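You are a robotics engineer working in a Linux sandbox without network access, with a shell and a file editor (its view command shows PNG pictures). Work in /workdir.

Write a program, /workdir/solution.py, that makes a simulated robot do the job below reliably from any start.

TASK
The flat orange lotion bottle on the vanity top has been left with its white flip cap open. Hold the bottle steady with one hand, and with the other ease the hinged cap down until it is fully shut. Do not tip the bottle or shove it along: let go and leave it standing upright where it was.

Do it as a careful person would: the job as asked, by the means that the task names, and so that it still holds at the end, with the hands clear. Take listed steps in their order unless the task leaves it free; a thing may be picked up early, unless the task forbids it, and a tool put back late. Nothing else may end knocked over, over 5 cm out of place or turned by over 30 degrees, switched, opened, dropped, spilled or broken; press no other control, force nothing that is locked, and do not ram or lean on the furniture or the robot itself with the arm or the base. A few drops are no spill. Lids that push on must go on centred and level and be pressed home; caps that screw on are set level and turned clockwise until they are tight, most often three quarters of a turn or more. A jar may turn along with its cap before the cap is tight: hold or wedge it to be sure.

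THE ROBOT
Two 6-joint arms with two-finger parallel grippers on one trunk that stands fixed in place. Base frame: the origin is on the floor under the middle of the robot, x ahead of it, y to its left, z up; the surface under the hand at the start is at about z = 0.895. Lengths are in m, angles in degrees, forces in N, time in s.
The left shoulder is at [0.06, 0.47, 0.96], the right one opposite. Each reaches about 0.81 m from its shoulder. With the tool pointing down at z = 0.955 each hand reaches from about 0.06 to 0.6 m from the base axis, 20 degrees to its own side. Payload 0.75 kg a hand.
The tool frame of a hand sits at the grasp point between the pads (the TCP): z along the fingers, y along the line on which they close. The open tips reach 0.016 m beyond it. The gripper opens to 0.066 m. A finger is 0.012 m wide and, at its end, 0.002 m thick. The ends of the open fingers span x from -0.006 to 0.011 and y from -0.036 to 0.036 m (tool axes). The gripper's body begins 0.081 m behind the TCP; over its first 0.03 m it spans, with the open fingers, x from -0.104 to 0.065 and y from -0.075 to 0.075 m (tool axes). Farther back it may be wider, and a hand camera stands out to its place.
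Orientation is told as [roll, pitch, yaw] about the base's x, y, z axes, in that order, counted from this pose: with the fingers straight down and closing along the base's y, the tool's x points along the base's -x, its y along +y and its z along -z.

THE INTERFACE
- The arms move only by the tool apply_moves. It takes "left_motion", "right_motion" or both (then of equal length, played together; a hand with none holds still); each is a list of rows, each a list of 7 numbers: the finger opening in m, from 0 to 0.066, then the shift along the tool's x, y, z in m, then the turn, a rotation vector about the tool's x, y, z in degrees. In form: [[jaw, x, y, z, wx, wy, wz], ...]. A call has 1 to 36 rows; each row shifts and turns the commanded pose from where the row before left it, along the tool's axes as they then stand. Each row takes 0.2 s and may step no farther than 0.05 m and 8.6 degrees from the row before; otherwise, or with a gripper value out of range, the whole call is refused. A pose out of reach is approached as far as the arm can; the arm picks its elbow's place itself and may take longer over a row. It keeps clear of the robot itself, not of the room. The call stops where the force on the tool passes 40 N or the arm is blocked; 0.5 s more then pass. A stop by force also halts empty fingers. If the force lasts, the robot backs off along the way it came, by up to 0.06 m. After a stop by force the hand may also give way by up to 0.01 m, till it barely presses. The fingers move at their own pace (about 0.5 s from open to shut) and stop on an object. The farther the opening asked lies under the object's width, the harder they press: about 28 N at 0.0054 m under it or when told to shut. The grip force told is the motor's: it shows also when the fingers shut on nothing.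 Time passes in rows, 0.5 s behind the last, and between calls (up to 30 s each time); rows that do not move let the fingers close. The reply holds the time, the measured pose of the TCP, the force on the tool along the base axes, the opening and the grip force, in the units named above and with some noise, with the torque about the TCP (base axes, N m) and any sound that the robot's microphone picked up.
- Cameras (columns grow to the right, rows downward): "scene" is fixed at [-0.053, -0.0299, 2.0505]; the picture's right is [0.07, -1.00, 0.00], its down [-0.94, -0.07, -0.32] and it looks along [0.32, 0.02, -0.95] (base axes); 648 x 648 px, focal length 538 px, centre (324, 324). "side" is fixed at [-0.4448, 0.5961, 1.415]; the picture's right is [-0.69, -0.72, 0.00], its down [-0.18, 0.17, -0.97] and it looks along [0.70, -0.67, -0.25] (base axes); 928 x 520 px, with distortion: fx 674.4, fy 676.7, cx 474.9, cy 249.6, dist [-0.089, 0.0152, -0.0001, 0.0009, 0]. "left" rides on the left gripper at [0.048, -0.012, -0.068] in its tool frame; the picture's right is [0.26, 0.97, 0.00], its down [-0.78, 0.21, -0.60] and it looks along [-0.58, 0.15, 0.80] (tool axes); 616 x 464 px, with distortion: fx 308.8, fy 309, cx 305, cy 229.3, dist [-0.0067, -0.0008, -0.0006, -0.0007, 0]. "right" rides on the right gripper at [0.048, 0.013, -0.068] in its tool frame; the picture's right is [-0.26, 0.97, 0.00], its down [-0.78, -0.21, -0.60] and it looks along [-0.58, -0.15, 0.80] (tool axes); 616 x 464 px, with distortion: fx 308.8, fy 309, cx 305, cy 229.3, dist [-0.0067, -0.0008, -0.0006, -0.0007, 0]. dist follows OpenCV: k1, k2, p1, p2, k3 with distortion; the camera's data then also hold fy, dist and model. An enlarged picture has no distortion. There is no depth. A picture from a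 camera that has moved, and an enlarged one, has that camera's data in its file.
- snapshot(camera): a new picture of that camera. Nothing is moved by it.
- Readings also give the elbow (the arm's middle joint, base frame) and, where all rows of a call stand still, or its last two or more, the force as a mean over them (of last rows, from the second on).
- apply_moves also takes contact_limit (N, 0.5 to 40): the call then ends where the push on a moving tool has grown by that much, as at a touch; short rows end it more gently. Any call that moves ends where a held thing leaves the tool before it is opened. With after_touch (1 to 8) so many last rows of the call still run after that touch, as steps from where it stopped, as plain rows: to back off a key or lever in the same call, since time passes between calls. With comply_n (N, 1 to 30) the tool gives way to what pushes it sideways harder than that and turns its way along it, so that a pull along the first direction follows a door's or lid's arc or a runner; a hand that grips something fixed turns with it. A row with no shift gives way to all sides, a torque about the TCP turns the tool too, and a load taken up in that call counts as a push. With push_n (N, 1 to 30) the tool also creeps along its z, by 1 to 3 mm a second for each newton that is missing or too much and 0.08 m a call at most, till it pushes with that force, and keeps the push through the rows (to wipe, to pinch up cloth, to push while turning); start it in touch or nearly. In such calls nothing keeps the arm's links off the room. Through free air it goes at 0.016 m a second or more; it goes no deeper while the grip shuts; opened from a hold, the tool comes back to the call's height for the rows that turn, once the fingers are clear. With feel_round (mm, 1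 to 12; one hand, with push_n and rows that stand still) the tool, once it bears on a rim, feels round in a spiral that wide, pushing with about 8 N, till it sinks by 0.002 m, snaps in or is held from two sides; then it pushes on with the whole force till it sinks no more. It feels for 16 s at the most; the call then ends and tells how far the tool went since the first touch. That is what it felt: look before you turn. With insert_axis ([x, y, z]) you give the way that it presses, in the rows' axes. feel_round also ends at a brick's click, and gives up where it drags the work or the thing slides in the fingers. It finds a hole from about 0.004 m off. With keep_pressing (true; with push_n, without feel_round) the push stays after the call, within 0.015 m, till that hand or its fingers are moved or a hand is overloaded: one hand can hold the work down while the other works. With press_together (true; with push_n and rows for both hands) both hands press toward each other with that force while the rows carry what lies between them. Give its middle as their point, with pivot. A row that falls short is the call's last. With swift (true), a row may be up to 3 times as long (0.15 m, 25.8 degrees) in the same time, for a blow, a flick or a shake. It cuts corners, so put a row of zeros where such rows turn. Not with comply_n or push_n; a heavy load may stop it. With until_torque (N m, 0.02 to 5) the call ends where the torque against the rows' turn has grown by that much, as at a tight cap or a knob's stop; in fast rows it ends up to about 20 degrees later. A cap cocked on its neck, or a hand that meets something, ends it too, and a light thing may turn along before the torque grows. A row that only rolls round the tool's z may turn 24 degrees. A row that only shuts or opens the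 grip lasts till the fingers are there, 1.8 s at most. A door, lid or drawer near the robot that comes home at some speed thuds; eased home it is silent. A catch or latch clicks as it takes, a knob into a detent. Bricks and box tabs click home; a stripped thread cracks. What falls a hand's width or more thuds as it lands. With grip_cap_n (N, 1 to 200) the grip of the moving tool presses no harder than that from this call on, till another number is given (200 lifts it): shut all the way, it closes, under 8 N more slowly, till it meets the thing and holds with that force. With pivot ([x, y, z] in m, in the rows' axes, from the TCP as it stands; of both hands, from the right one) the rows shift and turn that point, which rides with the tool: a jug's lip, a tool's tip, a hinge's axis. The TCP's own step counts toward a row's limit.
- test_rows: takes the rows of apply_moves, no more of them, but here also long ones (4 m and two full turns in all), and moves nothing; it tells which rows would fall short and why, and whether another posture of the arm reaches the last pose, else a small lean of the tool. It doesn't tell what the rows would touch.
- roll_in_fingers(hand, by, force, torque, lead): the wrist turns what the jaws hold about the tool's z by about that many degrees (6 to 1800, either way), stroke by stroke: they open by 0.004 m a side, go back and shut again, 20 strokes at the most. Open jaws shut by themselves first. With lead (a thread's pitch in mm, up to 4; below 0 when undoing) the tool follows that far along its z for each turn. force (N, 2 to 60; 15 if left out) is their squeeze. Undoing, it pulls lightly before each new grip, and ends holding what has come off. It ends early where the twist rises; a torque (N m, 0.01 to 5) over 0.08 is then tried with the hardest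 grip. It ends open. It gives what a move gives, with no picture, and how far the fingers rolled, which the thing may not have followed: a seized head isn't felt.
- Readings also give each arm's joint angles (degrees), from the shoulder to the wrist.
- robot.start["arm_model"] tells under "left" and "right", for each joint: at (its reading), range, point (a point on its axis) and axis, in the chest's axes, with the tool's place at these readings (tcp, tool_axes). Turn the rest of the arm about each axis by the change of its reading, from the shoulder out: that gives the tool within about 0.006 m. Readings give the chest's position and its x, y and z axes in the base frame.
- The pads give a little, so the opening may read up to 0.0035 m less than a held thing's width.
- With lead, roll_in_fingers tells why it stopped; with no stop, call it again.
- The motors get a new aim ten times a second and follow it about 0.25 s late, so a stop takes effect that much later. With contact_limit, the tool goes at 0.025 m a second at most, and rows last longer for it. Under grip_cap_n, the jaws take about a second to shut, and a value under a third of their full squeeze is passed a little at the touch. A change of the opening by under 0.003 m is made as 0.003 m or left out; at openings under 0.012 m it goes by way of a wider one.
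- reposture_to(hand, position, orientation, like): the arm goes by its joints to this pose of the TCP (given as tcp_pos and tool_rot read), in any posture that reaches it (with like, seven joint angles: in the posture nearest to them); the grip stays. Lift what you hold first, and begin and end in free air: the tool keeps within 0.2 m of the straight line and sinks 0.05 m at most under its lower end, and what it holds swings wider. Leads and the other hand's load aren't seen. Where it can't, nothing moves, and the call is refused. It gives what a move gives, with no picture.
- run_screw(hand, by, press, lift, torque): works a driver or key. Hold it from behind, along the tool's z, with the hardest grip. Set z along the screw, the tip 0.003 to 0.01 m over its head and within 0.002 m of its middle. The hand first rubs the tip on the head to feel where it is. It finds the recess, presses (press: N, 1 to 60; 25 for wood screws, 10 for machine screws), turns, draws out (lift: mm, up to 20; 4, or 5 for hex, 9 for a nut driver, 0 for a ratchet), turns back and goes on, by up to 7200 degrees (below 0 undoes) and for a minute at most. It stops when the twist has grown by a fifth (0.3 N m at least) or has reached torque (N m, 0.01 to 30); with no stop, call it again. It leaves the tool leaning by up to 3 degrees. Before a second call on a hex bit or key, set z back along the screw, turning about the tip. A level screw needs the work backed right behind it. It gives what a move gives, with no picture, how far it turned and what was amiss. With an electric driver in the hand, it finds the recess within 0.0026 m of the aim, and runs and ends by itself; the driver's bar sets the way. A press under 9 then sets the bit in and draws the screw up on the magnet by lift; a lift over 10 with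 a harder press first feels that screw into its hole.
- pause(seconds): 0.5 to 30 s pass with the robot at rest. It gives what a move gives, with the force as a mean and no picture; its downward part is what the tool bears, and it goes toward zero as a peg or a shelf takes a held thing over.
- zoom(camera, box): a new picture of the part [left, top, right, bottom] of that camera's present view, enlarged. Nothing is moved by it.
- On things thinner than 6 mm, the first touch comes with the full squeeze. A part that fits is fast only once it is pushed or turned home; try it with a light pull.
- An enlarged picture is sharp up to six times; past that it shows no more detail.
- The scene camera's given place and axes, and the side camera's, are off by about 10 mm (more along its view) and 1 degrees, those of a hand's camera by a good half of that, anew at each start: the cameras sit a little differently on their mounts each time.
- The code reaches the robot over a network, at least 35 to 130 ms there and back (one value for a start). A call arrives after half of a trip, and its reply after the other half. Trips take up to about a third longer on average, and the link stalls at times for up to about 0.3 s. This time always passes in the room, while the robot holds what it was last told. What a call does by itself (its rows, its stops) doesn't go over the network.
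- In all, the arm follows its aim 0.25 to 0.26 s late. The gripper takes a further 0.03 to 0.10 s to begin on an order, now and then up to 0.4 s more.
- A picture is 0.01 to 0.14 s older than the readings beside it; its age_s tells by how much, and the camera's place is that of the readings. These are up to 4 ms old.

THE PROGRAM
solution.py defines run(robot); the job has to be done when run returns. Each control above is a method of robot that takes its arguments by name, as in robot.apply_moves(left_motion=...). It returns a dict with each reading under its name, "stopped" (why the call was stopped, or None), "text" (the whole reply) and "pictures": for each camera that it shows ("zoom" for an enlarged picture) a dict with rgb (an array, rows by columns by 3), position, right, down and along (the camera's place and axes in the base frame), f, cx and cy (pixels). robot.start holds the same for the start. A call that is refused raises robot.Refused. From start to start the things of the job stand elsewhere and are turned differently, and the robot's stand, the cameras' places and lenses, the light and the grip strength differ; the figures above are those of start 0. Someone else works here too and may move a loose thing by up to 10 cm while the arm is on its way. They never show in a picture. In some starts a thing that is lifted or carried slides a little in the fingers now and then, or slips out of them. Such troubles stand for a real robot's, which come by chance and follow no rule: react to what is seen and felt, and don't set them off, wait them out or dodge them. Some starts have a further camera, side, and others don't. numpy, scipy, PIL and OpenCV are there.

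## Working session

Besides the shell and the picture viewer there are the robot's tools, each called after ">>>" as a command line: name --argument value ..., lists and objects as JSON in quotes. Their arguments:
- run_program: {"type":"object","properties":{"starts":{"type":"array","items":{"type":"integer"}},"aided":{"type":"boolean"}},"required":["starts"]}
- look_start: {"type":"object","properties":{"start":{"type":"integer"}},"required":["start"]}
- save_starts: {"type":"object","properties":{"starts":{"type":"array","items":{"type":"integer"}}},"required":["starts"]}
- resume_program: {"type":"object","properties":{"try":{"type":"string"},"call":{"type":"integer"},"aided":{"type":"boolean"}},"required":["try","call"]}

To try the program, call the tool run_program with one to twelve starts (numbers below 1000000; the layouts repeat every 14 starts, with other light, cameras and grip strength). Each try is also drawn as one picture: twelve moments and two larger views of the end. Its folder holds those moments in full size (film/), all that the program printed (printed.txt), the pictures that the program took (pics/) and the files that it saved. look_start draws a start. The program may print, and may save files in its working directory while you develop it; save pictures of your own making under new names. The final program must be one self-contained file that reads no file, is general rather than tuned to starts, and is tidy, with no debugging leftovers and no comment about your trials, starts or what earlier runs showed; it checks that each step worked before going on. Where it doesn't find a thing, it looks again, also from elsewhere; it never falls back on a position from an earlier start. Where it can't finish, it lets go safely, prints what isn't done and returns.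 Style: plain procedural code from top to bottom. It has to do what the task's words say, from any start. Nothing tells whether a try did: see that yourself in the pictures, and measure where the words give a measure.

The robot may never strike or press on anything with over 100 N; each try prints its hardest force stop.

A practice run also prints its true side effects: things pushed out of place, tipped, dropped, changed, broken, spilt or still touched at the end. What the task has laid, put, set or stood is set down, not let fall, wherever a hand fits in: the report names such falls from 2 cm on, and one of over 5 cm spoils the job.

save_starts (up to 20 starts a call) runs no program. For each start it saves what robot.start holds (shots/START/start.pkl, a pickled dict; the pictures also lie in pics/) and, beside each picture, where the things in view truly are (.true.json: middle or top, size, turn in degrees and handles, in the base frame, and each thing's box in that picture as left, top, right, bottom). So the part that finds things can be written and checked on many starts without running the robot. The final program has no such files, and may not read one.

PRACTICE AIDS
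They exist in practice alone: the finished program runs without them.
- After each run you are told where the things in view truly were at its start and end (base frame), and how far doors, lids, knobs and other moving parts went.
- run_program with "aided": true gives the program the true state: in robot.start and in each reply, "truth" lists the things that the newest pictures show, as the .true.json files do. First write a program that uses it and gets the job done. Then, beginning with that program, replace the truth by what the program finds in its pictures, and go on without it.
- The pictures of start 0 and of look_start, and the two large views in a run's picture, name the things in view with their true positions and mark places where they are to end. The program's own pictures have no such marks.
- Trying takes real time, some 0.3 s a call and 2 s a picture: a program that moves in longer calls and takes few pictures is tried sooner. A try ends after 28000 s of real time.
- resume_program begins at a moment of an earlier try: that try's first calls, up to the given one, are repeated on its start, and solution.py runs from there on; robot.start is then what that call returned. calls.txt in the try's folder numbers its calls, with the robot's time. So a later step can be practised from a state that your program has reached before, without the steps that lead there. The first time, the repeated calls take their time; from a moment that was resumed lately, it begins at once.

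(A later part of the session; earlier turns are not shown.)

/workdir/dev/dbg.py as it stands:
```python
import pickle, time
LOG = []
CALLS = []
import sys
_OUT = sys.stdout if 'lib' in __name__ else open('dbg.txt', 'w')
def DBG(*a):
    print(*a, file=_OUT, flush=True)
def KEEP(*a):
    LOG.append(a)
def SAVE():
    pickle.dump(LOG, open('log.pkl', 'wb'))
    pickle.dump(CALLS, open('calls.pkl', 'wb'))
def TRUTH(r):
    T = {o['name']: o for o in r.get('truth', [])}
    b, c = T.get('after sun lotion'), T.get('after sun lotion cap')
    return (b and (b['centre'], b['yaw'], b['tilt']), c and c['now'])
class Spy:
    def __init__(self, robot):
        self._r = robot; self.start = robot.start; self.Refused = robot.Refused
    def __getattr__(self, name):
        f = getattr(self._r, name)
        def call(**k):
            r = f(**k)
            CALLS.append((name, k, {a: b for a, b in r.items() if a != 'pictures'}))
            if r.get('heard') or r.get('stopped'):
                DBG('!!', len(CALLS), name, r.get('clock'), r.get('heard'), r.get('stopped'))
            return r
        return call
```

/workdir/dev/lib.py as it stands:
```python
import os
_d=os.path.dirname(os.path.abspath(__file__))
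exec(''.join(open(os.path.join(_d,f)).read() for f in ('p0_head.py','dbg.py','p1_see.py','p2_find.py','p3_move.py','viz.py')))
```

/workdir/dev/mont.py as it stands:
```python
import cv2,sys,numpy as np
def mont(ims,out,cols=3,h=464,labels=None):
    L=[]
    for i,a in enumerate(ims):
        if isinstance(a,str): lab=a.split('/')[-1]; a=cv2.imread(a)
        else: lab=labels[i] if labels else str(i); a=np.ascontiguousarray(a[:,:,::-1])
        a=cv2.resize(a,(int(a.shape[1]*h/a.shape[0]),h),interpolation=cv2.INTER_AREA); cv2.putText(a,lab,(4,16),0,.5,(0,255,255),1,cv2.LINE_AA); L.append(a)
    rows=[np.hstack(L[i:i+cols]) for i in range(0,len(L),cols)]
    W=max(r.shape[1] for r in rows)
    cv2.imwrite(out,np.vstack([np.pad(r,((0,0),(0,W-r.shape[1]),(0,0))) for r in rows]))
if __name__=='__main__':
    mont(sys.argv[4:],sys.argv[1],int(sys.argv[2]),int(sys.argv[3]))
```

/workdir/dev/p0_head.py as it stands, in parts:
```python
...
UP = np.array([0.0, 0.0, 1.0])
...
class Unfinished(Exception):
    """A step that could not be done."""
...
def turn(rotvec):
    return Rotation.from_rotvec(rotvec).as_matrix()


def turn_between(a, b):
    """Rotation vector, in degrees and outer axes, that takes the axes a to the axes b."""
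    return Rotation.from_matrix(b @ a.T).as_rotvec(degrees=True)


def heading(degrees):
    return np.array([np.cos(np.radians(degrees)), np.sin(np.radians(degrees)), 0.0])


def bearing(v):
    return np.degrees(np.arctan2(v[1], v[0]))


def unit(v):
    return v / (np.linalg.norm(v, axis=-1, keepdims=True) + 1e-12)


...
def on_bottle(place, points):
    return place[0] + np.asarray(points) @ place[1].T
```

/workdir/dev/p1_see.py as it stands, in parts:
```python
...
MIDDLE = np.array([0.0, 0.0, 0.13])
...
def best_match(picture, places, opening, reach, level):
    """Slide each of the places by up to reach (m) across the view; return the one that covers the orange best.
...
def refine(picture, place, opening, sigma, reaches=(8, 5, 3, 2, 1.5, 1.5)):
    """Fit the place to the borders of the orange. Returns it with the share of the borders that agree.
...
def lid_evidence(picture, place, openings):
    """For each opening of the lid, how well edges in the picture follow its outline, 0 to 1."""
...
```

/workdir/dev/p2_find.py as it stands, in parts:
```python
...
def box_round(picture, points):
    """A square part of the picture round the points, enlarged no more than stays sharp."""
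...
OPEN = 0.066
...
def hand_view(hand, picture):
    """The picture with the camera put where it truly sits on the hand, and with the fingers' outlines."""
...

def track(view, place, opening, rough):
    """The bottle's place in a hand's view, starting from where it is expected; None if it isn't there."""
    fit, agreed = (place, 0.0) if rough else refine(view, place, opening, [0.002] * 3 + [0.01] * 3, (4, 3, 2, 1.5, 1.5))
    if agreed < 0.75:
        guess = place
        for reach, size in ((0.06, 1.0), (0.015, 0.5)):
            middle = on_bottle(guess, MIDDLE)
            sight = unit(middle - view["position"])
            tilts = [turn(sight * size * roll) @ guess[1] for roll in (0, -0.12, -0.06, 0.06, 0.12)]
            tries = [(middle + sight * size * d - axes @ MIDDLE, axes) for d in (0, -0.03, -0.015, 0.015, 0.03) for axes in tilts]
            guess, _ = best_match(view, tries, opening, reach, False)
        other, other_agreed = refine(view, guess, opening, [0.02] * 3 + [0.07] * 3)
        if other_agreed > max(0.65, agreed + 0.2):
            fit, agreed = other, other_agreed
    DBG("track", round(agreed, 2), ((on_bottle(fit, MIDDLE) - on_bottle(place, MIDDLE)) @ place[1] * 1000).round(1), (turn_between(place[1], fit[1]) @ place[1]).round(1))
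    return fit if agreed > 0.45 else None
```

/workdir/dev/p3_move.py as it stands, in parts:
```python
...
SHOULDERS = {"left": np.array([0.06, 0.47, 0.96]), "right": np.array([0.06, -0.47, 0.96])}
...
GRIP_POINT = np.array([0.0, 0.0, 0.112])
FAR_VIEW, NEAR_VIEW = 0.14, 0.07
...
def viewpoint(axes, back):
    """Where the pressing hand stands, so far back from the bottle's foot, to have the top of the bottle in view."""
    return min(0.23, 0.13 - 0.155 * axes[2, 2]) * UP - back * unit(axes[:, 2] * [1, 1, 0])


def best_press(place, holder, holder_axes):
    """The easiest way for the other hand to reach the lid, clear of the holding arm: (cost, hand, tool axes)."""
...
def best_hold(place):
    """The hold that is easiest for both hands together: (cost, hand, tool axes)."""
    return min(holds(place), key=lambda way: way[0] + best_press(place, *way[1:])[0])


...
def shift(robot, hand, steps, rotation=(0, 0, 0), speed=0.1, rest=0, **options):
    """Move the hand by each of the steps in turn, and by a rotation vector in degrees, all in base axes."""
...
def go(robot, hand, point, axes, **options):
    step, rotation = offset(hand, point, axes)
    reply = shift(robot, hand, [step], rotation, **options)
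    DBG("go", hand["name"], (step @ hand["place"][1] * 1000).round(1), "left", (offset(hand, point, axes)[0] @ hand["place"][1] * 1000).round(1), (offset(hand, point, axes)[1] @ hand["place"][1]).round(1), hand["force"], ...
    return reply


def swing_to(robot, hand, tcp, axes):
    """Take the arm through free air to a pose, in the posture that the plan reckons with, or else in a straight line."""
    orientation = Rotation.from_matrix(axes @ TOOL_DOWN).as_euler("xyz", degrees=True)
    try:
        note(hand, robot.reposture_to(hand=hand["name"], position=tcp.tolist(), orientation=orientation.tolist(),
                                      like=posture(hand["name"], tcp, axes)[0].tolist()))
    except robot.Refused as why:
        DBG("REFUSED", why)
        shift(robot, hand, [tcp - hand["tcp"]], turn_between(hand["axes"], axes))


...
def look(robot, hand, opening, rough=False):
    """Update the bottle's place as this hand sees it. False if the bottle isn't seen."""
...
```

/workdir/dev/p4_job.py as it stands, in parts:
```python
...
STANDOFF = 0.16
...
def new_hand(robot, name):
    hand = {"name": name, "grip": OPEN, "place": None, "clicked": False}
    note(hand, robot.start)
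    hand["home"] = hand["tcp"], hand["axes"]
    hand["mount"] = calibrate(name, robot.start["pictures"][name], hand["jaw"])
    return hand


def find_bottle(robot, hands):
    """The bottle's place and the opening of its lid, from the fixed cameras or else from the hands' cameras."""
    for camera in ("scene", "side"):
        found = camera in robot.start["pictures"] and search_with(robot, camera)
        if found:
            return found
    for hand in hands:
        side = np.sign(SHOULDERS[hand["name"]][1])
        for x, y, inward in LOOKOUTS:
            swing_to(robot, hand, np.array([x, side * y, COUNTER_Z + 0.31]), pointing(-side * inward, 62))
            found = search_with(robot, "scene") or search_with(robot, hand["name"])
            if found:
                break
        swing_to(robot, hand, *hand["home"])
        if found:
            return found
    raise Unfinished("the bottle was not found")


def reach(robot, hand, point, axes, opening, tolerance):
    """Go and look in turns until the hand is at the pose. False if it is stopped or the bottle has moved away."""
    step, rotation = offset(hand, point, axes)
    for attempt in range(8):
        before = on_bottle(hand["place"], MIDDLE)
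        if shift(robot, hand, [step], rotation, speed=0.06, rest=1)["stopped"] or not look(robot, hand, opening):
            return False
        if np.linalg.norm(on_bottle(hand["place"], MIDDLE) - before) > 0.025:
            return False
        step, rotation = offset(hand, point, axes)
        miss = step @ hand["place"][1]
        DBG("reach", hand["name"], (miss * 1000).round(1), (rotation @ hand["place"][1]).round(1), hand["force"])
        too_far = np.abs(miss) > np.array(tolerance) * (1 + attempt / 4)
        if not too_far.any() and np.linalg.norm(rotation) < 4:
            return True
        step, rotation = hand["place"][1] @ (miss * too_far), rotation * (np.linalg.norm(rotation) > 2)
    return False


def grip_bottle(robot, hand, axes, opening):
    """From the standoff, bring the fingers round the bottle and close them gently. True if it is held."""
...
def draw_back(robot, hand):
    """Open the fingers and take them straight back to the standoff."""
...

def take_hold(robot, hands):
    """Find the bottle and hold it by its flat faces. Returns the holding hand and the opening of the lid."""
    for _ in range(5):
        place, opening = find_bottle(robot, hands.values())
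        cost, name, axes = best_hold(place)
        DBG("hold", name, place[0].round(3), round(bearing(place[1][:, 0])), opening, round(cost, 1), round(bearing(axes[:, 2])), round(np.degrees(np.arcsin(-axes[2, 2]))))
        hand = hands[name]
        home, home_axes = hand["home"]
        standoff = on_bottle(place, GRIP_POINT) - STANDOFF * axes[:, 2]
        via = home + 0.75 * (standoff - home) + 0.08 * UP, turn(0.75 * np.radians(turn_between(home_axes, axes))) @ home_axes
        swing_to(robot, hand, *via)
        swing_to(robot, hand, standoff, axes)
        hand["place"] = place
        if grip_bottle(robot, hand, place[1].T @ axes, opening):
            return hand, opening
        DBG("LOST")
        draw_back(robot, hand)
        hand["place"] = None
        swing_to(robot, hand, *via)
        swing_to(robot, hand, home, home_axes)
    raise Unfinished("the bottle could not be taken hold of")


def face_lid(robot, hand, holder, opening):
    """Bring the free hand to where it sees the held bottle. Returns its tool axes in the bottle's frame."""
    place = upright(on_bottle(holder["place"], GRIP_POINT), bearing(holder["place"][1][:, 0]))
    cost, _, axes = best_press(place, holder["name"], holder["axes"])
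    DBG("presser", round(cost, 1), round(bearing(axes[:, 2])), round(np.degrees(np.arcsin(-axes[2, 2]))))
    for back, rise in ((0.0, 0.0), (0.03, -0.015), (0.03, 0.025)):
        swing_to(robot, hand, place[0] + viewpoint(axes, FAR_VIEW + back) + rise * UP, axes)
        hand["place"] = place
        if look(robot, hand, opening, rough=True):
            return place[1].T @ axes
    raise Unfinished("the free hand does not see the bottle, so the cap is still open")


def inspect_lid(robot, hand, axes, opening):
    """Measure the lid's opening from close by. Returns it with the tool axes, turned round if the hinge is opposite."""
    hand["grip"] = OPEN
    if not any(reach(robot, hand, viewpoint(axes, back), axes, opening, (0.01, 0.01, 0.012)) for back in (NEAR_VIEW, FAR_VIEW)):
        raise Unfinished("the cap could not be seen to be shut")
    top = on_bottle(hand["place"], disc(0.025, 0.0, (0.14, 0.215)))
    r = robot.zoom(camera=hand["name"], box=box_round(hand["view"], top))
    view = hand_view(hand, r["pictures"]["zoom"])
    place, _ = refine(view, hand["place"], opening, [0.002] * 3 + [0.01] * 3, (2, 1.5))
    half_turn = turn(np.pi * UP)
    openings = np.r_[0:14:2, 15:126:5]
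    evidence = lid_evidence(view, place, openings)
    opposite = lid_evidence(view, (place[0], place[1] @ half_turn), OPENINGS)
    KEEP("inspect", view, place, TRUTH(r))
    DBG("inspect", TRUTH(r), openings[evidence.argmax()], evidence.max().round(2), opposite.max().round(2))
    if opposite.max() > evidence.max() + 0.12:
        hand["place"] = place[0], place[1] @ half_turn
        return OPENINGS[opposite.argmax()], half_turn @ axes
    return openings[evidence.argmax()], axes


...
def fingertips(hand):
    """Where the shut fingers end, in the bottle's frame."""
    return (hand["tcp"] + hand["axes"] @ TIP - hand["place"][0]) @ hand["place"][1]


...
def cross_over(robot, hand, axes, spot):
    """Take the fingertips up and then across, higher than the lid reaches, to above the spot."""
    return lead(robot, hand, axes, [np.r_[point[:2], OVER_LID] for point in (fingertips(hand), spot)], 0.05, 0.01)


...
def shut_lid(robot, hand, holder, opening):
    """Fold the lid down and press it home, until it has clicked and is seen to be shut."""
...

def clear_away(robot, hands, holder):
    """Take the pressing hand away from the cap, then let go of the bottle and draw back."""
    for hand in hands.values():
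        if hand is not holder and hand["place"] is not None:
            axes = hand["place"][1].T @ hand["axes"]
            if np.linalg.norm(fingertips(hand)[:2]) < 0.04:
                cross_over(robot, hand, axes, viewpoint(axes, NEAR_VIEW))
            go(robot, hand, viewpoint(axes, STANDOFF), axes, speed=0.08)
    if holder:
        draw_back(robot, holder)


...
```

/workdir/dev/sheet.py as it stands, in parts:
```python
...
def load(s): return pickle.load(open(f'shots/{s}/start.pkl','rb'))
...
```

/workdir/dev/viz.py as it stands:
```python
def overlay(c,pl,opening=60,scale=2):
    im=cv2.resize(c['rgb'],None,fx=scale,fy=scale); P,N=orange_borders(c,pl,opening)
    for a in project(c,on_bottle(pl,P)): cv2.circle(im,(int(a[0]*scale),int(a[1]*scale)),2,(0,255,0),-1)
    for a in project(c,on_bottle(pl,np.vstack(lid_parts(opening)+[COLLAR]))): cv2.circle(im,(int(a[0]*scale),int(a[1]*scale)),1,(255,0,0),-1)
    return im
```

View /workdir/dev/m.png

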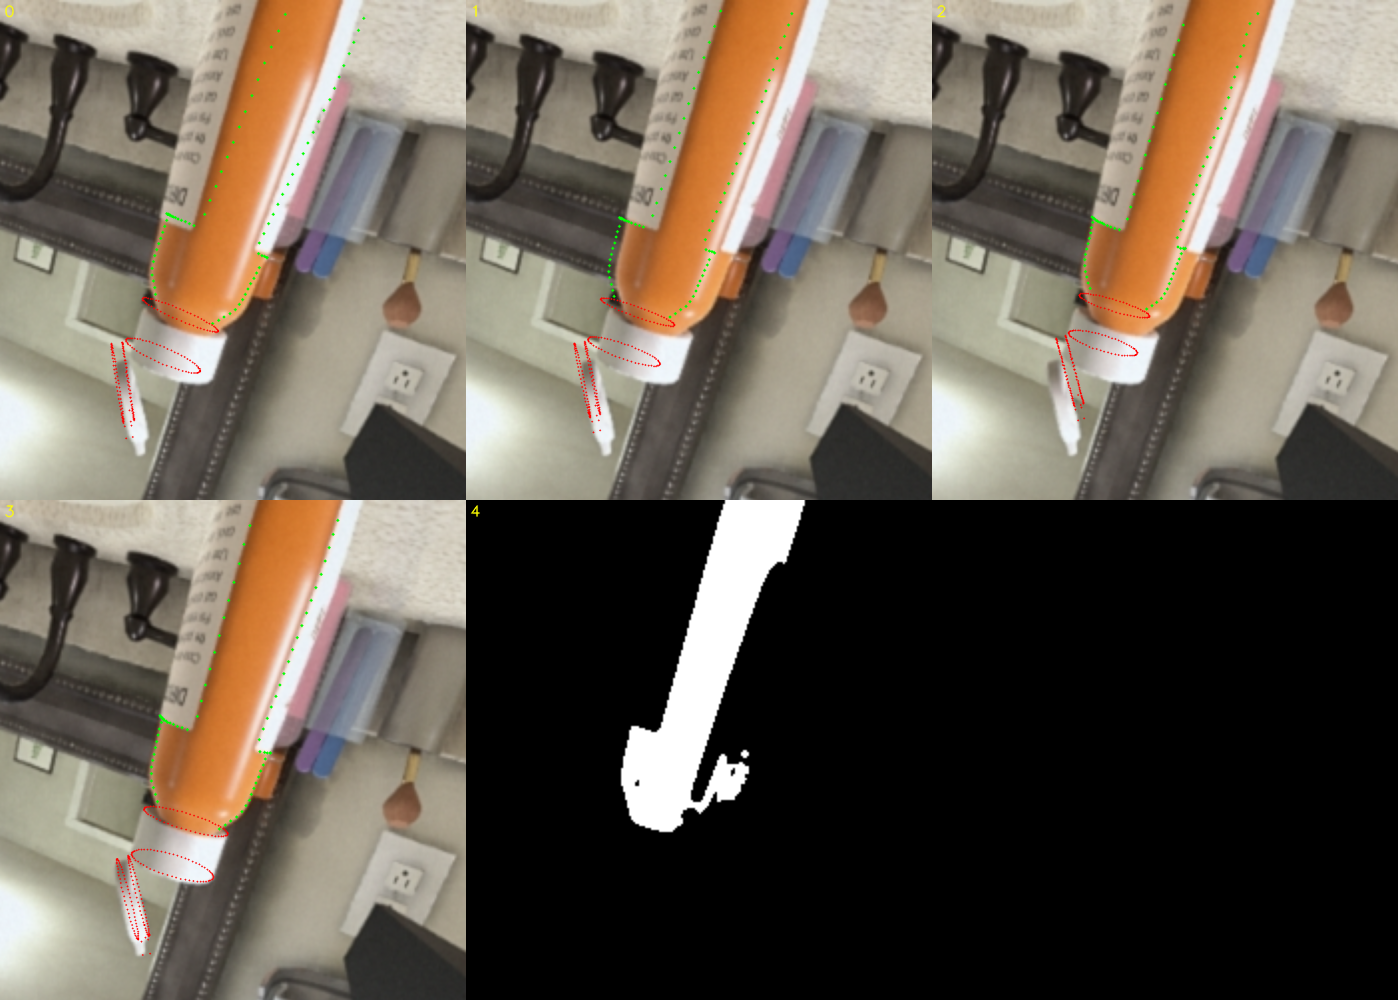

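```bash
cd /workdir/dev && nproc && ls ../runs | wc -l && ls ../runs/*/log.pkl | wc -l && cat > t11.py <<'EOF'
from lib import *
import lib,glob,time
from multiprocessing import Pool
lib.DBG=lambda *a:None
cv2.setNumThreads(1)
def track2(view, place, opening, depths=(0,-0.02,0.02,-0.04,0.04)):
    middle = on_bottle(place, MIDDLE)
    sight = unit(middle - view["position"])
    tilts = [turn(sight * roll) @ place[1] for roll in (0, -0.12, -0.06, 0.06, 0.12)]
    others = []
    for depth in depths:
        guess, _ = best_match(view, [(middle + depth * sight - axes @ MIDDLE, axes) for axes in tilts], opening, 0.06, False)
        others.append(refine(view, guess, opening, [0.02] * 3 + [0.07] * 3))
    fit,a=max(others, key=lambda item: item[1])
    return fit if a>0.65 else None
def one(f):
    L=pickle.load(open(f,'rb')); looks=[l for l in L if l[0]=='look' and l[2] is not None]
    rng=np.random.default_rng(1); out=[]
    for k,(_,v,pl,op) in enumerate(looks):
        ref,a=refine(v,pl,op,[0.02]*3+[0.07]*3,(3,2,1.5))
        if '108' in f and a<0.8: ref,a=refine(v,looks[1][2],op,[0.02]*3+[0.07]*3)
        dist=np.linalg.norm(on_bottle(ref,MIDDLE)-v['position'])
        for t in range(2):
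            s=0.015 if dist>0.17 else 0.006
            ax=turn(rng.normal(0,0.03,3))@ref[1]; p=(on_bottle(ref,MIDDLE)+rng.normal(0,s,3)-ax@MIDDLE,ax)
            e=[]
            for fn in (lambda:track(v,p,op,True),lambda:track2(v,p,op)):
                t0=time.process_time(); r=fn(); e+=[-1 if r is None else 1000*np.linalg.norm(on_bottle(r,MIDDLE)-on_bottle(ref,MIDDLE)),time.process_time()-t0]
            out.append((f.split('/')[-2],k,round(dist,3),round(a,2),*np.round(e,2)))
    return out
if __name__=='__main__':
    fs=sorted(glob.glob('/workdir/runs/00[89]_*/log.pkl')+glob.glob('/workdir/runs/01*/log.pkl'))
    R=sum(Pool().map(one,fs),[])
    A=np.array([r[2:] for r in R])
    for name,c in (('old',2),('new',4)):
        print(name,len(A),'none',(A[:,c]<0).sum(),'>5',(A[:,c]>5).sum(),'>10',(A[:,c]>10).sum(),'time',A[:,c+1].mean().round(2))
    for r in R:
        if r[6]<0 or r[6]>5: print(*r)
EOF
OMP_NUM_THREADS=1 OPENBLAS_NUM_THREADS=1 timeout 560 python3 t11.py
```

```text
2
46
46
old 522 none 58 >5 7 >10 6 time 0.22
new 522 none 30 >5 4 >10 4 time 0.25
008_start10 4 0.093 0.69 -1.0 0.27 46.47 0.36
008_start12 4 0.093 0.62 -1.0 0.29 -1.0 0.35
008_start12 4 0.093 0.62 -1.0 0.27 -1.0 0.34
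008_start13 4 0.089 0.77 -1.0 0.25 -1.0 0.34
008_start13 5 0.089 0.82 21.6 0.24 -1.0 0.31
008_start3 4 0.09 0.92 -1.0 0.23 -1.0 0.31
008_start6 4 0.089 0.86 -1.0 0.23 -1.0 0.3
008_start6 4 0.089 0.86 -1.0 0.23 -1.0 0.32
008_start6 5 0.087 0.86 -1.0 0.23 -1.0 0.3
009_start19 4 0.096 0.86 -1.0 0.27 -1.0 0.32
009_start19 4 0.096 0.86 -1.0 0.27 -1.0 0.33
009_start25 4 0.105 0.76 0.72 0.27 -1.0 0.34
009_start29 4 0.087 0.9 -1.0 0.22 58.14 0.27
009_start30 4 0.092 0.86 -1.0 0.22 -1.0 0.28
009_start35 4 0.099 0.92 -1.0 0.22 -1.0 0.27
010_start100 4 0.078 0.85 -1.0 0.24 -1.0 0.27
010_start101 4 0.098 0.92 -1.0 0.22 -1.0 0.29
010_start104 4 0.088 0.86 -1.0 0.23 -1.0 0.29
010_start104 4 0.088 0.86 -1.0 0.22 -1.0 0.29
010_start104 5 0.086 0.9 -1.0 0.23 -1.0 0.29
010_start104 6 0.085 0.89 -1.0 0.22 45.47 0.29
010_start104 6 0.085 0.89 -1.0 0.23 -1.0 0.29
010_start105 4 0.089 0.83 -1.0 0.22 54.75 0.28
010_start105 4 0.089 0.83 -1.0 0.22 -1.0 0.25
010_start107 4 0.088 0.58 -1.0 0.27 -1.0 0.34
010_start107 4 0.088 0.58 -1.0 0.27 -1.0 0.33
010_start109 4 0.083 0.76 -1.0 0.26 -1.0 0.26
010_start109 4 0.083 0.76 -1.0 0.26 -1.0 0.33
010_start110 4 0.096 0.67 21.76 0.27 -1.0 0.38
010_start110 4 0.096 0.67 -1.0 0.27 -1.0 0.34
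010_start110 5 0.096 0.66 -1.0 0.29 -1.0 0.36
010_start110 5 0.096 0.66 -1.0 0.27 -1.0 0.34
010_start111 4 0.089 0.79 0.05 0.27 -1.0 0.31
010_start111 5 0.089 0.79 -1.0 0.26 -1.0 0.31
```

```bash
cd /workdir/dev && cat > t12.py <<'EOF'
from lib import *
from mont import mont
ims=[];lab=[]
for f,k in (('010_start107',4),('008_start12',4),('010_start110',5),('008_start10',4)):
    L=pickle.load(open(f'/workdir/runs/{f}/log.pkl','rb')); looks=[l for l in L if l[0]=='look']
    _,v,pl,op=looks[k]
    ims.append(overlay(v,pl,op,2)); lab.append(f)
mont(ims,'m.png',2,600,lab)
EOF
python3 t12.py; grep -h -E "track|reach" ../runs/010_start107/dbg.txt | head -12
```

```text
track 0.95 [ -2.  -25.3  -7.7] [1.9 1.1 2.5]
track 0.92 [-0.2 -0.9  3.6] [0.2 0.2 0.7]
reach left [-4.   0.9  9.7] [1.2 0.4 1.2] [-5.2 15.2  1. ]
track 0.93 [1.1 1.7 0.5] [ 0.  -0.2  0.3]
reach left [1.6 1.7 0.5] [-0.1 -0.   0.2] [-7.1 14.7  1.4]
track 0.83 [ 0.6  1.2 -0.2] [ 0.1 -0.7  0.3]
reach left [-0.4  1.2  1.3] [-0.2 -0.6  0.5] [-6.8 14.9  1.1]
track 0.56 [ 0.8  1.5 -1.1] [-0.  -0.6  0. ]
reach left [ 2.   0.8 -2.1] [ 0.3 -0.5 -0.1] [-7.8 16.2  1.1]
track 0.71 [ 4.7 11.6 -5.5] [ 0.1  1.9 -2.2]
track 0.92 [-1.4  2.   3.4] [-0.3 -0.2  0. ]
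reach right [-4.3  1.1  7.5] [-0.7  0.1 -0.2] [-9.4 -9.2 -4.2]
```

View /workdir/dev/m.png

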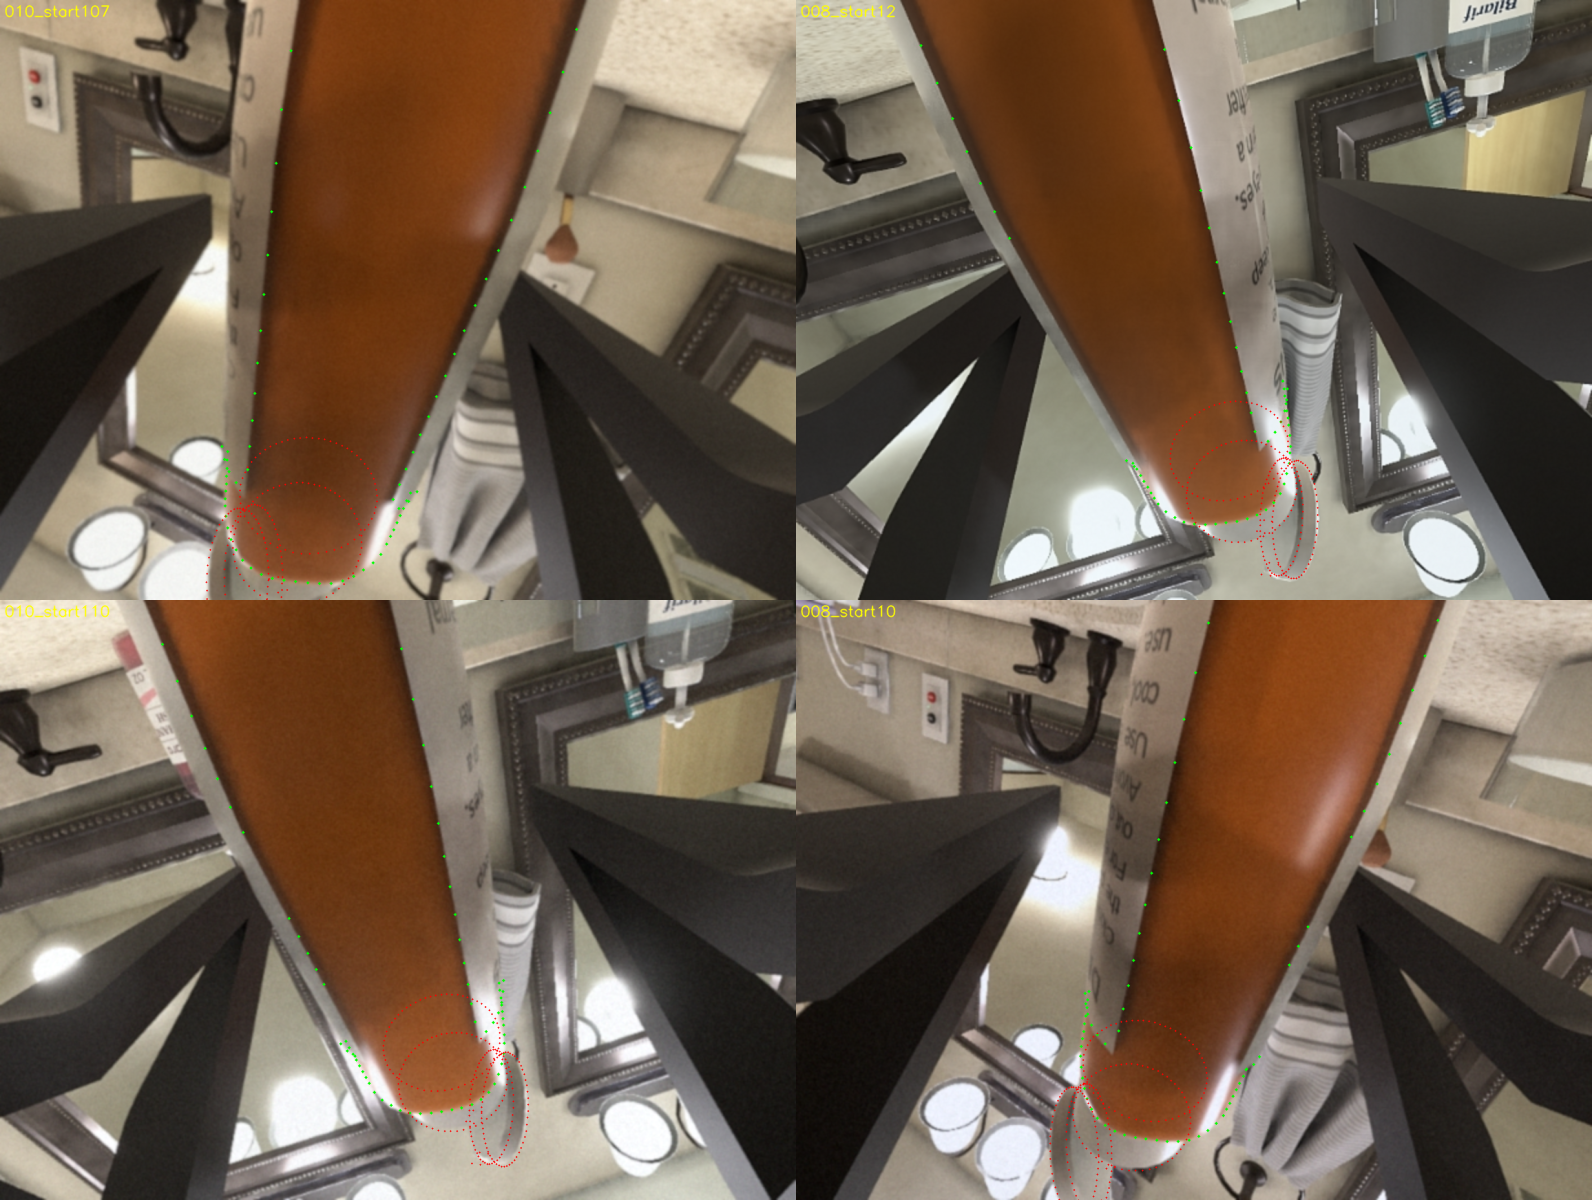

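```bash
cd /workdir/dev && python3 - <<'EOF'
s=open('p2_find.py').read()
a=s.index('def track(')
s=s[:a]+'''def track(view, place, opening, rough):
    """The bottle's place in a hand's view, starting from where it is expected; None if it isn't there.

    If it doesn't fit well there, it is sought farther round and at several depths, unless it is between the fingers.
    """
    fit, agreed = (place, 0.0) if rough else refine(view, place, opening, [0.002] * 3 + [0.01] * 3, (4, 3, 2, 1.5, 1.5))
    middle = on_bottle(place, MIDDLE)
    if agreed < 0.75 and np.linalg.norm(middle - view["position"]) > 0.11:
        sight = unit(middle - view["position"])
        tilts = [turn(sight * roll) @ place[1] for roll in (0, -0.12, -0.06, 0.06, 0.12)]
        others = []
        for depth in (0, -0.02, 0.02, -0.04, 0.04):
            guess, _ = best_match(view, [(middle + depth * sight - axes @ MIDDLE, axes) for axes in tilts], opening, 0.06, False)
            others.append(refine(view, guess, opening, [0.02] * 3 + [0.07] * 3))
        other, other_agreed = max(others, key=lambda item: item[1])
        if other_agreed > max(0.62, agreed + 0.2):
            fit, agreed = other, other_agreed
    DBG("track", round(agreed, 2), ((on_bottle(fit, MIDDLE) - on_bottle(place, MIDDLE)) @ place[1] * 1000).round(1), (turn_between(place[1], fit[1]) @ place[1]).round(1))
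    return fit if agreed > 0.4 else None


'''
open('p2_find.py','w').write(s)
EOF
cat > t13.py <<'EOF'
from lib import *
import lib,glob,time
from multiprocessing import Pool
lib.DBG=lambda *a:None
cv2.setNumThreads(1)
# how does the rough look cope when the bottle is far from where it is expected, and turned?
def one(f):
    L=pickle.load(open(f,'rb')); looks=[l for l in L if l[0]=='look' and l[2] is not None]
    rng=np.random.default_rng(hash(f[-12:-8])%1000); out=[]
    _,v,pl,op=looks[0]
    if '108' in f: pl=refine(v,looks[1][2],op,[0.02]*3+[0.07]*3)[0]
    for t in range(8):
        d=rng.uniform(0.04,0.1)*heading(rng.uniform(0,360)); y=rng.uniform(-40,40)*(t%2)
        p=(pl[0]+d,turn(np.radians(y)*UP)@pl[1])
        r=track(v,p,op,True)
        out.append((f.split('/')[-2],(d@pl[1]*1000).round(),round(y),None if r is None else (round(1000*np.linalg.norm(on_bottle(r,MIDDLE)-on_bottle(pl,MIDDLE))),round(np.linalg.norm(turn_between(r[1],pl[1]))))))
    return out
if __name__=='__main__':
    fs=sorted(glob.glob('/workdir/runs/00[89]_*/log.pkl')+glob.glob('/workdir/runs/01*/log.pkl'))
    R=sum(Pool().map(one,fs),[])
    print(len(R),'none',sum(r[3] is None for r in R),'good',sum(r[3] is not None and r[3][0]<6 and r[3][1]<6 for r in R))
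    for r in R:
        if r[3] is not None and (r[3][0]>=6 or r[3][1]>=6): print(*r)
EOF
OMP_NUM_THREADS=1 OPENBLAS_NUM_THREADS=1 timeout 560 python3 t13.py
```

```text
216 none 61 good 148
008_start10 [39. 23. -0.] 23 (52, 24)
008_start13 [-70.  32.  -1.] 0 (10, 14)
008_start13 [-16.  73.  -6.] 37 (32, 32)
010_start100 [82. 47.  1.] 26 (54, 20)
010_start104 [42. 42. -3.] -29 (14, 9)
010_start109 [-71.  24.  -0.] -25 (11, 21)
010_start111 [-46.  54.  -3.] 37 (64, 28)
```

```bash
cd /workdir/dev && cp p4_job.py p4_job_v1.py && python3 - <<'EOF'
s=open('p4_job.py').read()
s=s.replace('''hand = {"name": name, "grip": OPEN, "place": None, "clicked": False}''','''hand = {"name": name, "grip": OPEN, "role": None, "place": None, "clicked": False}''')
a=s.index('def take_hold('); b=s.index('def face_lid(')
s=s[:a]+'''def has_moved(before, now):
    return np.linalg.norm(now[0] - before[0]) > 0.02 or abs(now[1][:, 0] @ before[1][:, 0]) < 0.96


def take_hold(robot, hands):
    """Find the bottle and hold it by its flat faces. Returns the holding hand and the opening of the lid."""
    found = None
    for farther in (0.0, 0.02, -0.02, 0.04, 0.0):
        place, opening = found or find_bottle(robot, hands.values())
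        _, name, axes = best_hold(place)
        DBG("hold", name, place[0].round(3), round(bearing(place[1][:, 0])), opening, round(bearing(axes[:, 2])), round(np.degrees(np.arcsin(-axes[2, 2]))))
        hand = hands[name]
        home, home_axes = hand["home"]
        standoff = on_bottle(place, GRIP_POINT) - (STANDOFF + farther) * axes[:, 2]
        via = home + 0.75 * (standoff - home) + 0.08 * UP, turn(0.75 * np.radians(turn_between(home_axes, axes))) @ home_axes
        swing_to(robot, hand, *via)
        found = search_with(robot, "scene")
        DBG("via", found and (((found[0][0] - place[0]) * 1000).round(1), round(bearing(found[0][1][:, 0]))))
        if not (found and has_moved(place, found[0])):
            swing_to(robot, hand, standoff, axes)
            hand.update(role="hold", place=place)
            if grip_bottle(robot, hand, place[1].T @ axes, opening):
                return hand, opening
            DBG("LOST")
            draw_back(robot, hand)
            hand["role"] = found = None
            swing_to(robot, hand, *via)
        swing_to(robot, hand, home, home_axes)
    raise Unfinished("the bottle could not be taken hold of, so the cap is still open")


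'''+s[b:]
s=s.replace('''    cost, _, axes = best_press(place, holder["name"], holder["axes"])
    DBG("presser", round(cost, 1), round(''','''    axes = best_press(place, holder["name"], holder["axes"])[2]
    DBG("presser", round(''')
s=s.replace('''        hand["place"] = place
        if look(robot, hand, opening, rough=True):
            return place[1].T @ axes''','''        hand.update(role="press", place=place)
        if look(robot, hand, opening, rough=True):
            return place[1].T @ axes''')
s=s.replace('''    r = robot.zoom(camera=hand["name"], box=box_round(hand["view"], top))
    view = hand_view(hand, r["pictures"]["zoom"])
''','''    view = hand_view(hand, robot.zoom(camera=hand["name"], box=box_round(hand["view"], top))["pictures"]["zoom"])
''')
s=s.replace('KEEP("inspect", view, place, TRUTH(r))','KEEP("inspect", view, place, TRUTH(CALLS[-1][2]))').replace('DBG("inspect", TRUTH(r),','DBG("inspect", TRUTH(CALLS[-1][2]),')
s=s.replace('raise Unfinished("the bottle was not found")','raise Unfinished("the bottle was not found, so the cap is still open")')
a=s.index('def clear_away(')
s=s[:a]+'''def clear_away(robot, hands):
    """Take the pressing hand away from the cap, then let go of the bottle and draw back."""
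    busy = {hand["role"]: hand for hand in hands.values()}
    if "press" in busy:
        hand = busy["press"]
        axes = hand["place"][1].T @ hand["axes"]
        if np.linalg.norm(fingertips(hand)[:2]) < 0.04:
            cross_over(robot, hand, axes, viewpoint(axes, NEAR_VIEW))
        go(robot, hand, viewpoint(axes, STANDOFF), axes, speed=0.08)
    if "hold" in busy:
        draw_back(robot, busy["hold"])


def run(robot):
    hands = {name: new_hand(robot, name) for name in SHOULDERS}
    try:
        holder, opening = take_hold(robot, hands)
        stood = holder["place"]
        shut_lid(robot, hands["left" if holder["name"] == "right" else "right"], holder, opening)
    except (Unfinished, robot.Refused) as trouble:
        print("Not done:", trouble)
        clear_away(robot, hands)
        return
    clear_away(robot, hands)
    if look(robot, holder, 0) and not has_moved(stood, holder["place"]):
        print("Done: the cap is shut and the bottle stands where it was.")
    else:
        print("Not done: the cap is shut, but the bottle is not seen standing where it was.")
    DBG("final", ((on_bottle(holder["place"], MIDDLE) - on_bottle(stood, MIDDLE)) * 1000).round(1), turn_between(stood[1], holder["place"][1]).round(1))
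'''
s=s.replace('''def has_moved(before, now):
    return np.linalg.norm(now[0] - before[0]) > 0.02 or abs(now[1][:, 0] @ before[1][:, 0]) < 0.96


''','')
s=s.replace('''def reach(robot''','''def has_moved(before, now):
    """Whether two places of the bottle differ by more than the cameras and the arm may be off."""
    shifted = np.linalg.norm(on_bottle(now, MIDDLE) - on_bottle(before, MIDDLE)) > 0.025
    return shifted or abs(now[1][:, 0] @ before[1][:, 0]) < np.cos(np.radians(20))


def reach(robot''')
s=s.replace('''        before = on_bottle(hand["place"], MIDDLE)
        if shift(robot, hand, [step], rotation, speed=0.06, rest=1)["stopped"] or not look(robot, hand, opening):
            return False
        if np.linalg.norm(on_bottle(hand["place"], MIDDLE) - before) > 0.025:
            return False
''','''        before = hand["place"]
        stopped = shift(robot, hand, [step], rotation, speed=0.06, rest=1)["stopped"]
        if stopped or not look(robot, hand, opening) or has_moved(before, hand["place"]):
            return False
''')
open('p4_job.py','w').write(s)
s=open('p3_move.py').read()
s=s.replace('''    except robot.Refused as why:
        DBG("REFUSED", why)
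''','''    except robot.Refused:
        DBG("REFUSED", sys.exc_info()[1])
''')
open('p3_move.py','w').write(s)
open('p5_spy.py','w').write('''

job = run


def run(robot):
    try:
        job(Spy(robot))
    finally:
        SAVE()
''')
EOF
cat > build.sh <<'EOF'
#!/bin/bash
# debug build; optional extra file with overrides
cd /workdir; cat dev/p0_head.py dev/dbg.py dev/p1_see.py dev/p2_find.py dev/p3_move.py dev/p4_job.py ${1:+dev/$1} dev/p5_spy.py > solution.py; python3 -m pyflakes solution.py 2>/dev/null; python3 -c "import ast;ast.parse(open('solution.py').read())"
EOF
cat > x1.py <<'EOF'


# experiment: blind scene camera (uses side camera), hinge wrongly flipped, first press too weak
_search = search_with
def search_with(robot, camera):
    if camera == "scene":
        return None
    found = _search(robot, camera)
    DBG("search", camera, found and found[0][0].round(3))
    return found and ((found[0][0], found[0][1] @ turn(np.pi * UP)), found[1])
_press = press_lid
_n = [0]
def press_lid(robot, hand):
    _n[0] += 1
    if _n[0] > 1:
        _press(robot, hand)
EOF
./build.sh x1.py; ls ../shots/1/pics ../shots/2/pics; for i in $(seq 0 39); do ls ../shots/$i/pics | grep -c side.png | tr '\n' ' '; done
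```

```text
../shots/1/pics:
000_left.json
000_left.png
000_left.true.json
000_right.json
000_right.png
000_right.true.json
000_scene.json
000_scene.png
000_scene.true.json
000_side.json
000_side.png
000_side.true.json

../shots/2/pics:
000_left.json
000_left.png
000_left.true.json
000_right.json
000_right.png
000_right.true.json
000_scene.json
000_scene.png
000_scene.true.json
000_side.json
000_side.png
000_side.true.json
1 1 1 1 1 1 1 1 1 1 1 1 1 1 1 1 1 1 1 1 1 1 1 1 1 1 1 1 1 1 1 1 1 1 1 1 1 1 1 1 
```

>>> run_program --starts '[108,2,7,12]' --aided true

```text
start 108: the program ran to its end; ended at 56 s after 50 calls; force stops 0; side effects: none; picture: runs/011_start108/film.png
truly, at the start (base frame, m): after sun lotion middle [0.485, 0.017, 0.986], turned 151.0 degrees; after sun lotion cap middle [0.48, 0.008, 1.095], turned to 60.0 degrees (shut 0.0, open 125.0); distilled water bottle cap middle [0.51, -0.85, 1.058], turned -90.0 degrees
truly, at the end (base frame, m): after sun lotion middle [0.486, 0.016, 0.986], turned 151.0 degrees; after sun lotion cap middle [0.486, 0.017, 1.083], turned to 6.3 degrees (shut 0.0, open 125.0); jar candle middle [0.71, 0.148, 0.932], turned 0.0 degrees; top vanity drawer middle [0.643, 0.091, 0.765], slid to 0.0 (shut 0.0, open 0.39); rose hand wash pump middle [0.834, -0.079, 1.074], slid to -0.0 (shut 0.0, open 0.014)
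truly, parts that move: after sun lotion cap turns from 0 (shut) to 125 (open) degrees: 60 at the start, 5.5 to 60 on the way, 6.3 at the end; top vanity drawer slides from 0 (shut) to 390 (open) mm: 0 at the start, 0 to 0 on the way, 0 at the end; rose hand wash pump slides from 0 (shut) to 14 (open) mm: -0 at the start, -0 to -0 on the way, -0 at the end
Done: the cap is shut and the bottle stands where it was.

start 2: the program ran to its end; ended at 96 s after 92 calls; force stops 0; side effects: none; picture: runs/011_start2/film.png
truly, at the start (base frame, m): after sun lotion middle [0.452, 0.028, 0.986], turned -70.0 degrees; after sun lotion cap middle [0.462, 0.032, 1.095], turned to 60.0 degrees (shut 0.0, open 125.0); hand soap pump middle [0.656, 0.3, 1.074], slid to -0.0 (shut 0.0, open 0.014); hand soap middle [0.662, 0.305, 0.971], turned -50.0 degrees; distilled water bottle cap middle [0.36, -0.9, 1.058], turned -90.0 degrees
truly, at the end (base frame, m): after sun lotion middle [0.453, 0.027, 0.986], turned -70.0 degrees; after sun lotion cap middle [0.452, 0.026, 1.081], turned to -0.0 degrees (shut 0.0, open 125.0); jar candle middle [0.56, 0.098, 0.932], turned 0.0 degrees; hand soap pump middle [0.656, 0.3, 1.074], slid to -0.0 (shut 0.0, open 0.014); hand soap middle [0.662, 0.305, 0.971], turned -50.0 degrees; rose hand wash pump middle [0.684, -0.129, 1.074], slid to -0.0 (shut 0.0, open 0.014); rose hand wash middle [0.69, -0.125, 0.971], turned -60.0 degrees; teal toothbrush middle [0.751, 0.302, 0.992], turned -79.0 degrees; blue toothbrush middle [0.754, 0.317, 0.989], turned -100.0 degrees; powder brush middle [0.771, -0.001, 0.984], turned -111.0 degrees; toothbrush cup middle [0.775, 0.31, 0.95], turned 0.0 degrees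; deodorant cap middle [0.79, -0.145, 1.065], turned -55.0 degrees; purple emery board middle [0.779, -0.089, 0.975], turned -79.0 degrees; brush cup middle [0.786, -0.008, 0.945], turned 0.0 degrees; blue emery board middle [0.778, -0.071, 0.975], turned -101.0 degrees; deodorant spray middle [0.79, -0.145, 0.986], turned -55.0 degrees
truly, parts that move: after sun lotion cap turns from 0 (shut) to 125 (open) degrees: 60 at the start, -0 to 60 on the way, -0 at the end; hand soap pump slides from 0 (shut) to 14 (open) mm: -0 at the start, -0 to -0 on the way, -0 at the end; top vanity drawer slides from 0 (shut) to 390 (open) mm: 0 at the start, 0 to 0 on the way, 0 at the end; rose hand wash pump slides from 0 (shut) to 14 (open) mm: -0 at the start, -0 to -0 on the way, -0 at the end
Done: the cap is shut and the bottle stands where it was.

start 7: the program ran to its end; ended at 98 s after 90 calls; force stops 0; side effects: none; picture: runs/011_start7/film.png
truly, at the start (base frame, m): after sun lotion middle [0.333, -0.05, 0.986], turned 74.0 degrees; after sun lotion cap middle [0.323, -0.047, 1.095], turned to 60.0 degrees (shut 0.0, open 125.0); hand soap pump middle [0.656, 0.3, 1.074], slid to -0.0 (shut 0.0, open 0.014); rose hand wash pump middle [0.684, -0.129, 1.074], slid to -0.0 (shut 0.0, open 0.014); hand soap middle [0.662, 0.305, 0.971], turned -50.0 degrees
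truly, at the end (base frame, m): after sun lotion middle [0.336, -0.049, 0.986], turned 74.0 degrees; after sun lotion cap middle [0.337, -0.049, 1.081], turned to -0.0 degrees (shut 0.0, open 125.0); jar candle middle [0.56, 0.098, 0.932], turned 0.0 degrees; dental tape lid middle [0.464, 0.042, 0.748], turned to -0.0 degrees (shut 0.0, open 120.0); top vanity drawer middle [0.493, 0.041, 0.765], slid to 0.0 (shut 0.0, open 0.39); rose hand wash pump middle [0.684, -0.129, 1.074], slid to -0.0 (shut 0.0, open 0.014); rose hand wash middle [0.69, -0.125, 0.971], turned -60.0 degrees
truly, parts that move: after sun lotion cap turns from 0 (shut) to 125 (open) degrees: 60 at the start, -0 to 60 on the way, -0 at the end; hand soap pump slides from 0 (shut) to 14 (open) mm: -0 at the start, -0 to -0 on the way, -0 at the end; rose hand wash pump slides from 0 (shut) to 14 (open) mm: -0 at the start, -0 to -0 on the way, -0 at the end; dental tape lid turns from 0 (shut) to 120 (open) degrees: -0 at the start, -0 to -0 on the way, -0 at the end; top vanity drawer slides from 0 (shut) to 390 (open) mm: 0 at the start, 0 to 0 on the way, 0 at the end
Done: the cap is shut and the bottle stands where it was.

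start 12: the program ran to its end; ended at 100 s after 96 calls; force stops 0; side effects: none; picture: runs/011_start12/film.png
truly, at the start (base frame, m): after sun lotion middle [0.472, -0.013, 0.986], turned 10.0 degrees; after sun lotion cap middle [0.47, -0.002, 1.095], turned to 60.0 degrees (shut 0.0, open 125.0)
truly, at the end (base frame, m): after sun lotion middle [0.473, -0.012, 0.986], turned 10.0 degrees; after sun lotion cap middle [0.473, -0.013, 1.081], turned to -0.0 degrees (shut 0.0, open 125.0); jar candle middle [0.66, 0.098, 0.932], turned 0.0 degrees; top vanity drawer middle [0.593, 0.041, 0.765], slid to 0.0 (shut 0.0, open 0.39); hand soap pump middle [0.756, 0.3, 1.074], slid to -0.0 (shut 0.0, open 0.014); hand soap middle [0.762, 0.305, 0.971], turned -50.0 degrees
truly, parts that move: after sun lotion cap turns from 0 (shut) to 125 (open) degrees: 60 at the start, -0 to 60 on the way, -0 at the end; top vanity drawer slides from 0 (shut) to 390 (open) mm: 0 at the start, 0 to 0 on the way, 0 at the end; rose hand wash pump slides from 0 (shut) to 14 (open) mm: -0 at the start, -0 to -0 on the way, -0 at the end; hand soap pump slides from 0 (shut) to 14 (open) mm: -0 at the start, -0 to -0 on the way, -0 at the end
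Done: the cap is shut and the bottle stands where it was.
```

```bash
cd /workdir && for s in 108 2 7 12; do grep -E "^(search|identify|hold|via|presser|inspect|!!|LOST|grip)" runs/011_start$s/dbg.txt; echo; done; cd dev; cat > t14.py <<'EOF'
from lib import *
from mont import mont
import glob
ims=[];lab=[]
for f in sorted(glob.glob('/workdir/runs/011_*/log.pkl')):
    L=[l for l in pickle.load(open(f,'rb')) if l[0]=='inspect']
    _,v,pl,tr=L[1]
    op=np.r_[0:14:2]
    print(f,tr,lid_evidence(v,pl,op).round(2))
    ims+= [v['rgb'],overlay(v,pl,6,1)]; lab+=[f.split('/')[-2]]*2
mont(ims,'m.png',4,460,lab)
EOF
python3 t14.py
```

```text
identify [[2.54, 0.92, 0.87, 60.0, 151.91], [1.86, 0.86, 0.8, 95.0, -25.6]]
search side [0.5   0.042 0.895]
hold left [0.5   0.042 0.895] -28 60 -28 14
via None
grip 0.0387 [-7.2  9.   3.2]
presser 59 25
inspect (([0.486, 0.017, 0.986], 151.0, 0), 60.0) 0 0.37 0.4
inspect (([0.486, 0.016, 0.986], 151.0, 0), 6.3) 0 0.58 0.35

identify [[2.24, 0.91, 0.9, 60.0, -70.14], [1.88, 0.85, 0.8, 55.0, 107.57]]
search side [0.452 0.022 0.895]
hold left [0.452 0.022 0.895] 110 60 -70 20
via None
grip 0.0389 [-6.2  5.   2.8]
presser 52 32
inspect (([0.452, 0.027, 0.986], -70.0, 0), 60.0) 95 0.31 0.61
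inspect (([0.452, 0.027, 0.986], -70.0, 0), 6.4) 8 0.75 0.41
!! 80 apply_moves 80.5 click None
inspect (([0.453, 0.027, 0.986], -70.0, 0), -0.0) 2 0.76 0.35

identify [[2.33, 0.85, 0.93, 60.0, 75.63], [1.66, 0.77, 0.71, 55.0, -106.78]]
search side [ 0.319 -0.045  0.895]
hold right [ 0.319 -0.045  0.895] -104 60 76 20
via None
grip 0.0388 [-5.7 -4.3  2.5]
presser -62 32
inspect (([0.334, -0.05, 0.986], 74.0, 0), 60.0) 95 0.26 0.79
inspect (([0.336, -0.049, 0.986], 74.0, 0), 6.4) 8 0.82 0.35
!! 74 apply_moves 79.2 click None
inspect (([0.336, -0.049, 0.986], 74.0, 0), -0.0) 0 0.81 0.31

identify [[2.52, 0.86, 0.9, 55.0, 10.83], [1.95, 0.79, 0.81, 50.0, -167.36]]
search side [ 0.472 -0.01   0.895]
hold right [ 0.472 -0.01   0.895] -169 55 11 14
via None
grip 0.0384 [ -8.  -14.4   0.8]
presser -59 25
inspect (([0.472, -0.012, 0.986], 10.0, 0), 60.0) 55 0.31 0.77
inspect (([0.473, -0.012, 0.986], 10.0, 0), 6.4) 6 0.83 0.34
!! 80 apply_moves 80.7 click None
inspect (([0.473, -0.012, 0.986], 10.0, 0), -0.0) 0 0.84 0.3

/workdir/runs/011_start108/log.pkl (([0.486, 0.016, 0.986], 151.0, 0), 6.3) [0.58 0.51 0.36 0.36 0.36 0.34 0.32]
/workdir/runs/011_start12/log.pkl (([0.473, -0.012, 0.986], 10.0, 0), 6.4) [0.73 0.76 0.81 0.83 0.81 0.62 0.53]
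/workdir/runs/011_start2/log.pkl (([0.452, 0.027, 0.986], -70.0, 0), 6.4) [0.63 0.63 0.71 0.73 0.75 0.72 0.62]
/workdir/runs/011_start7/log.pkl (([0.336, -0.049, 0.986], 74.0, 0), 6.4) [0.22 0.31 0.65 0.82 0.82 0.62 0.46]
```

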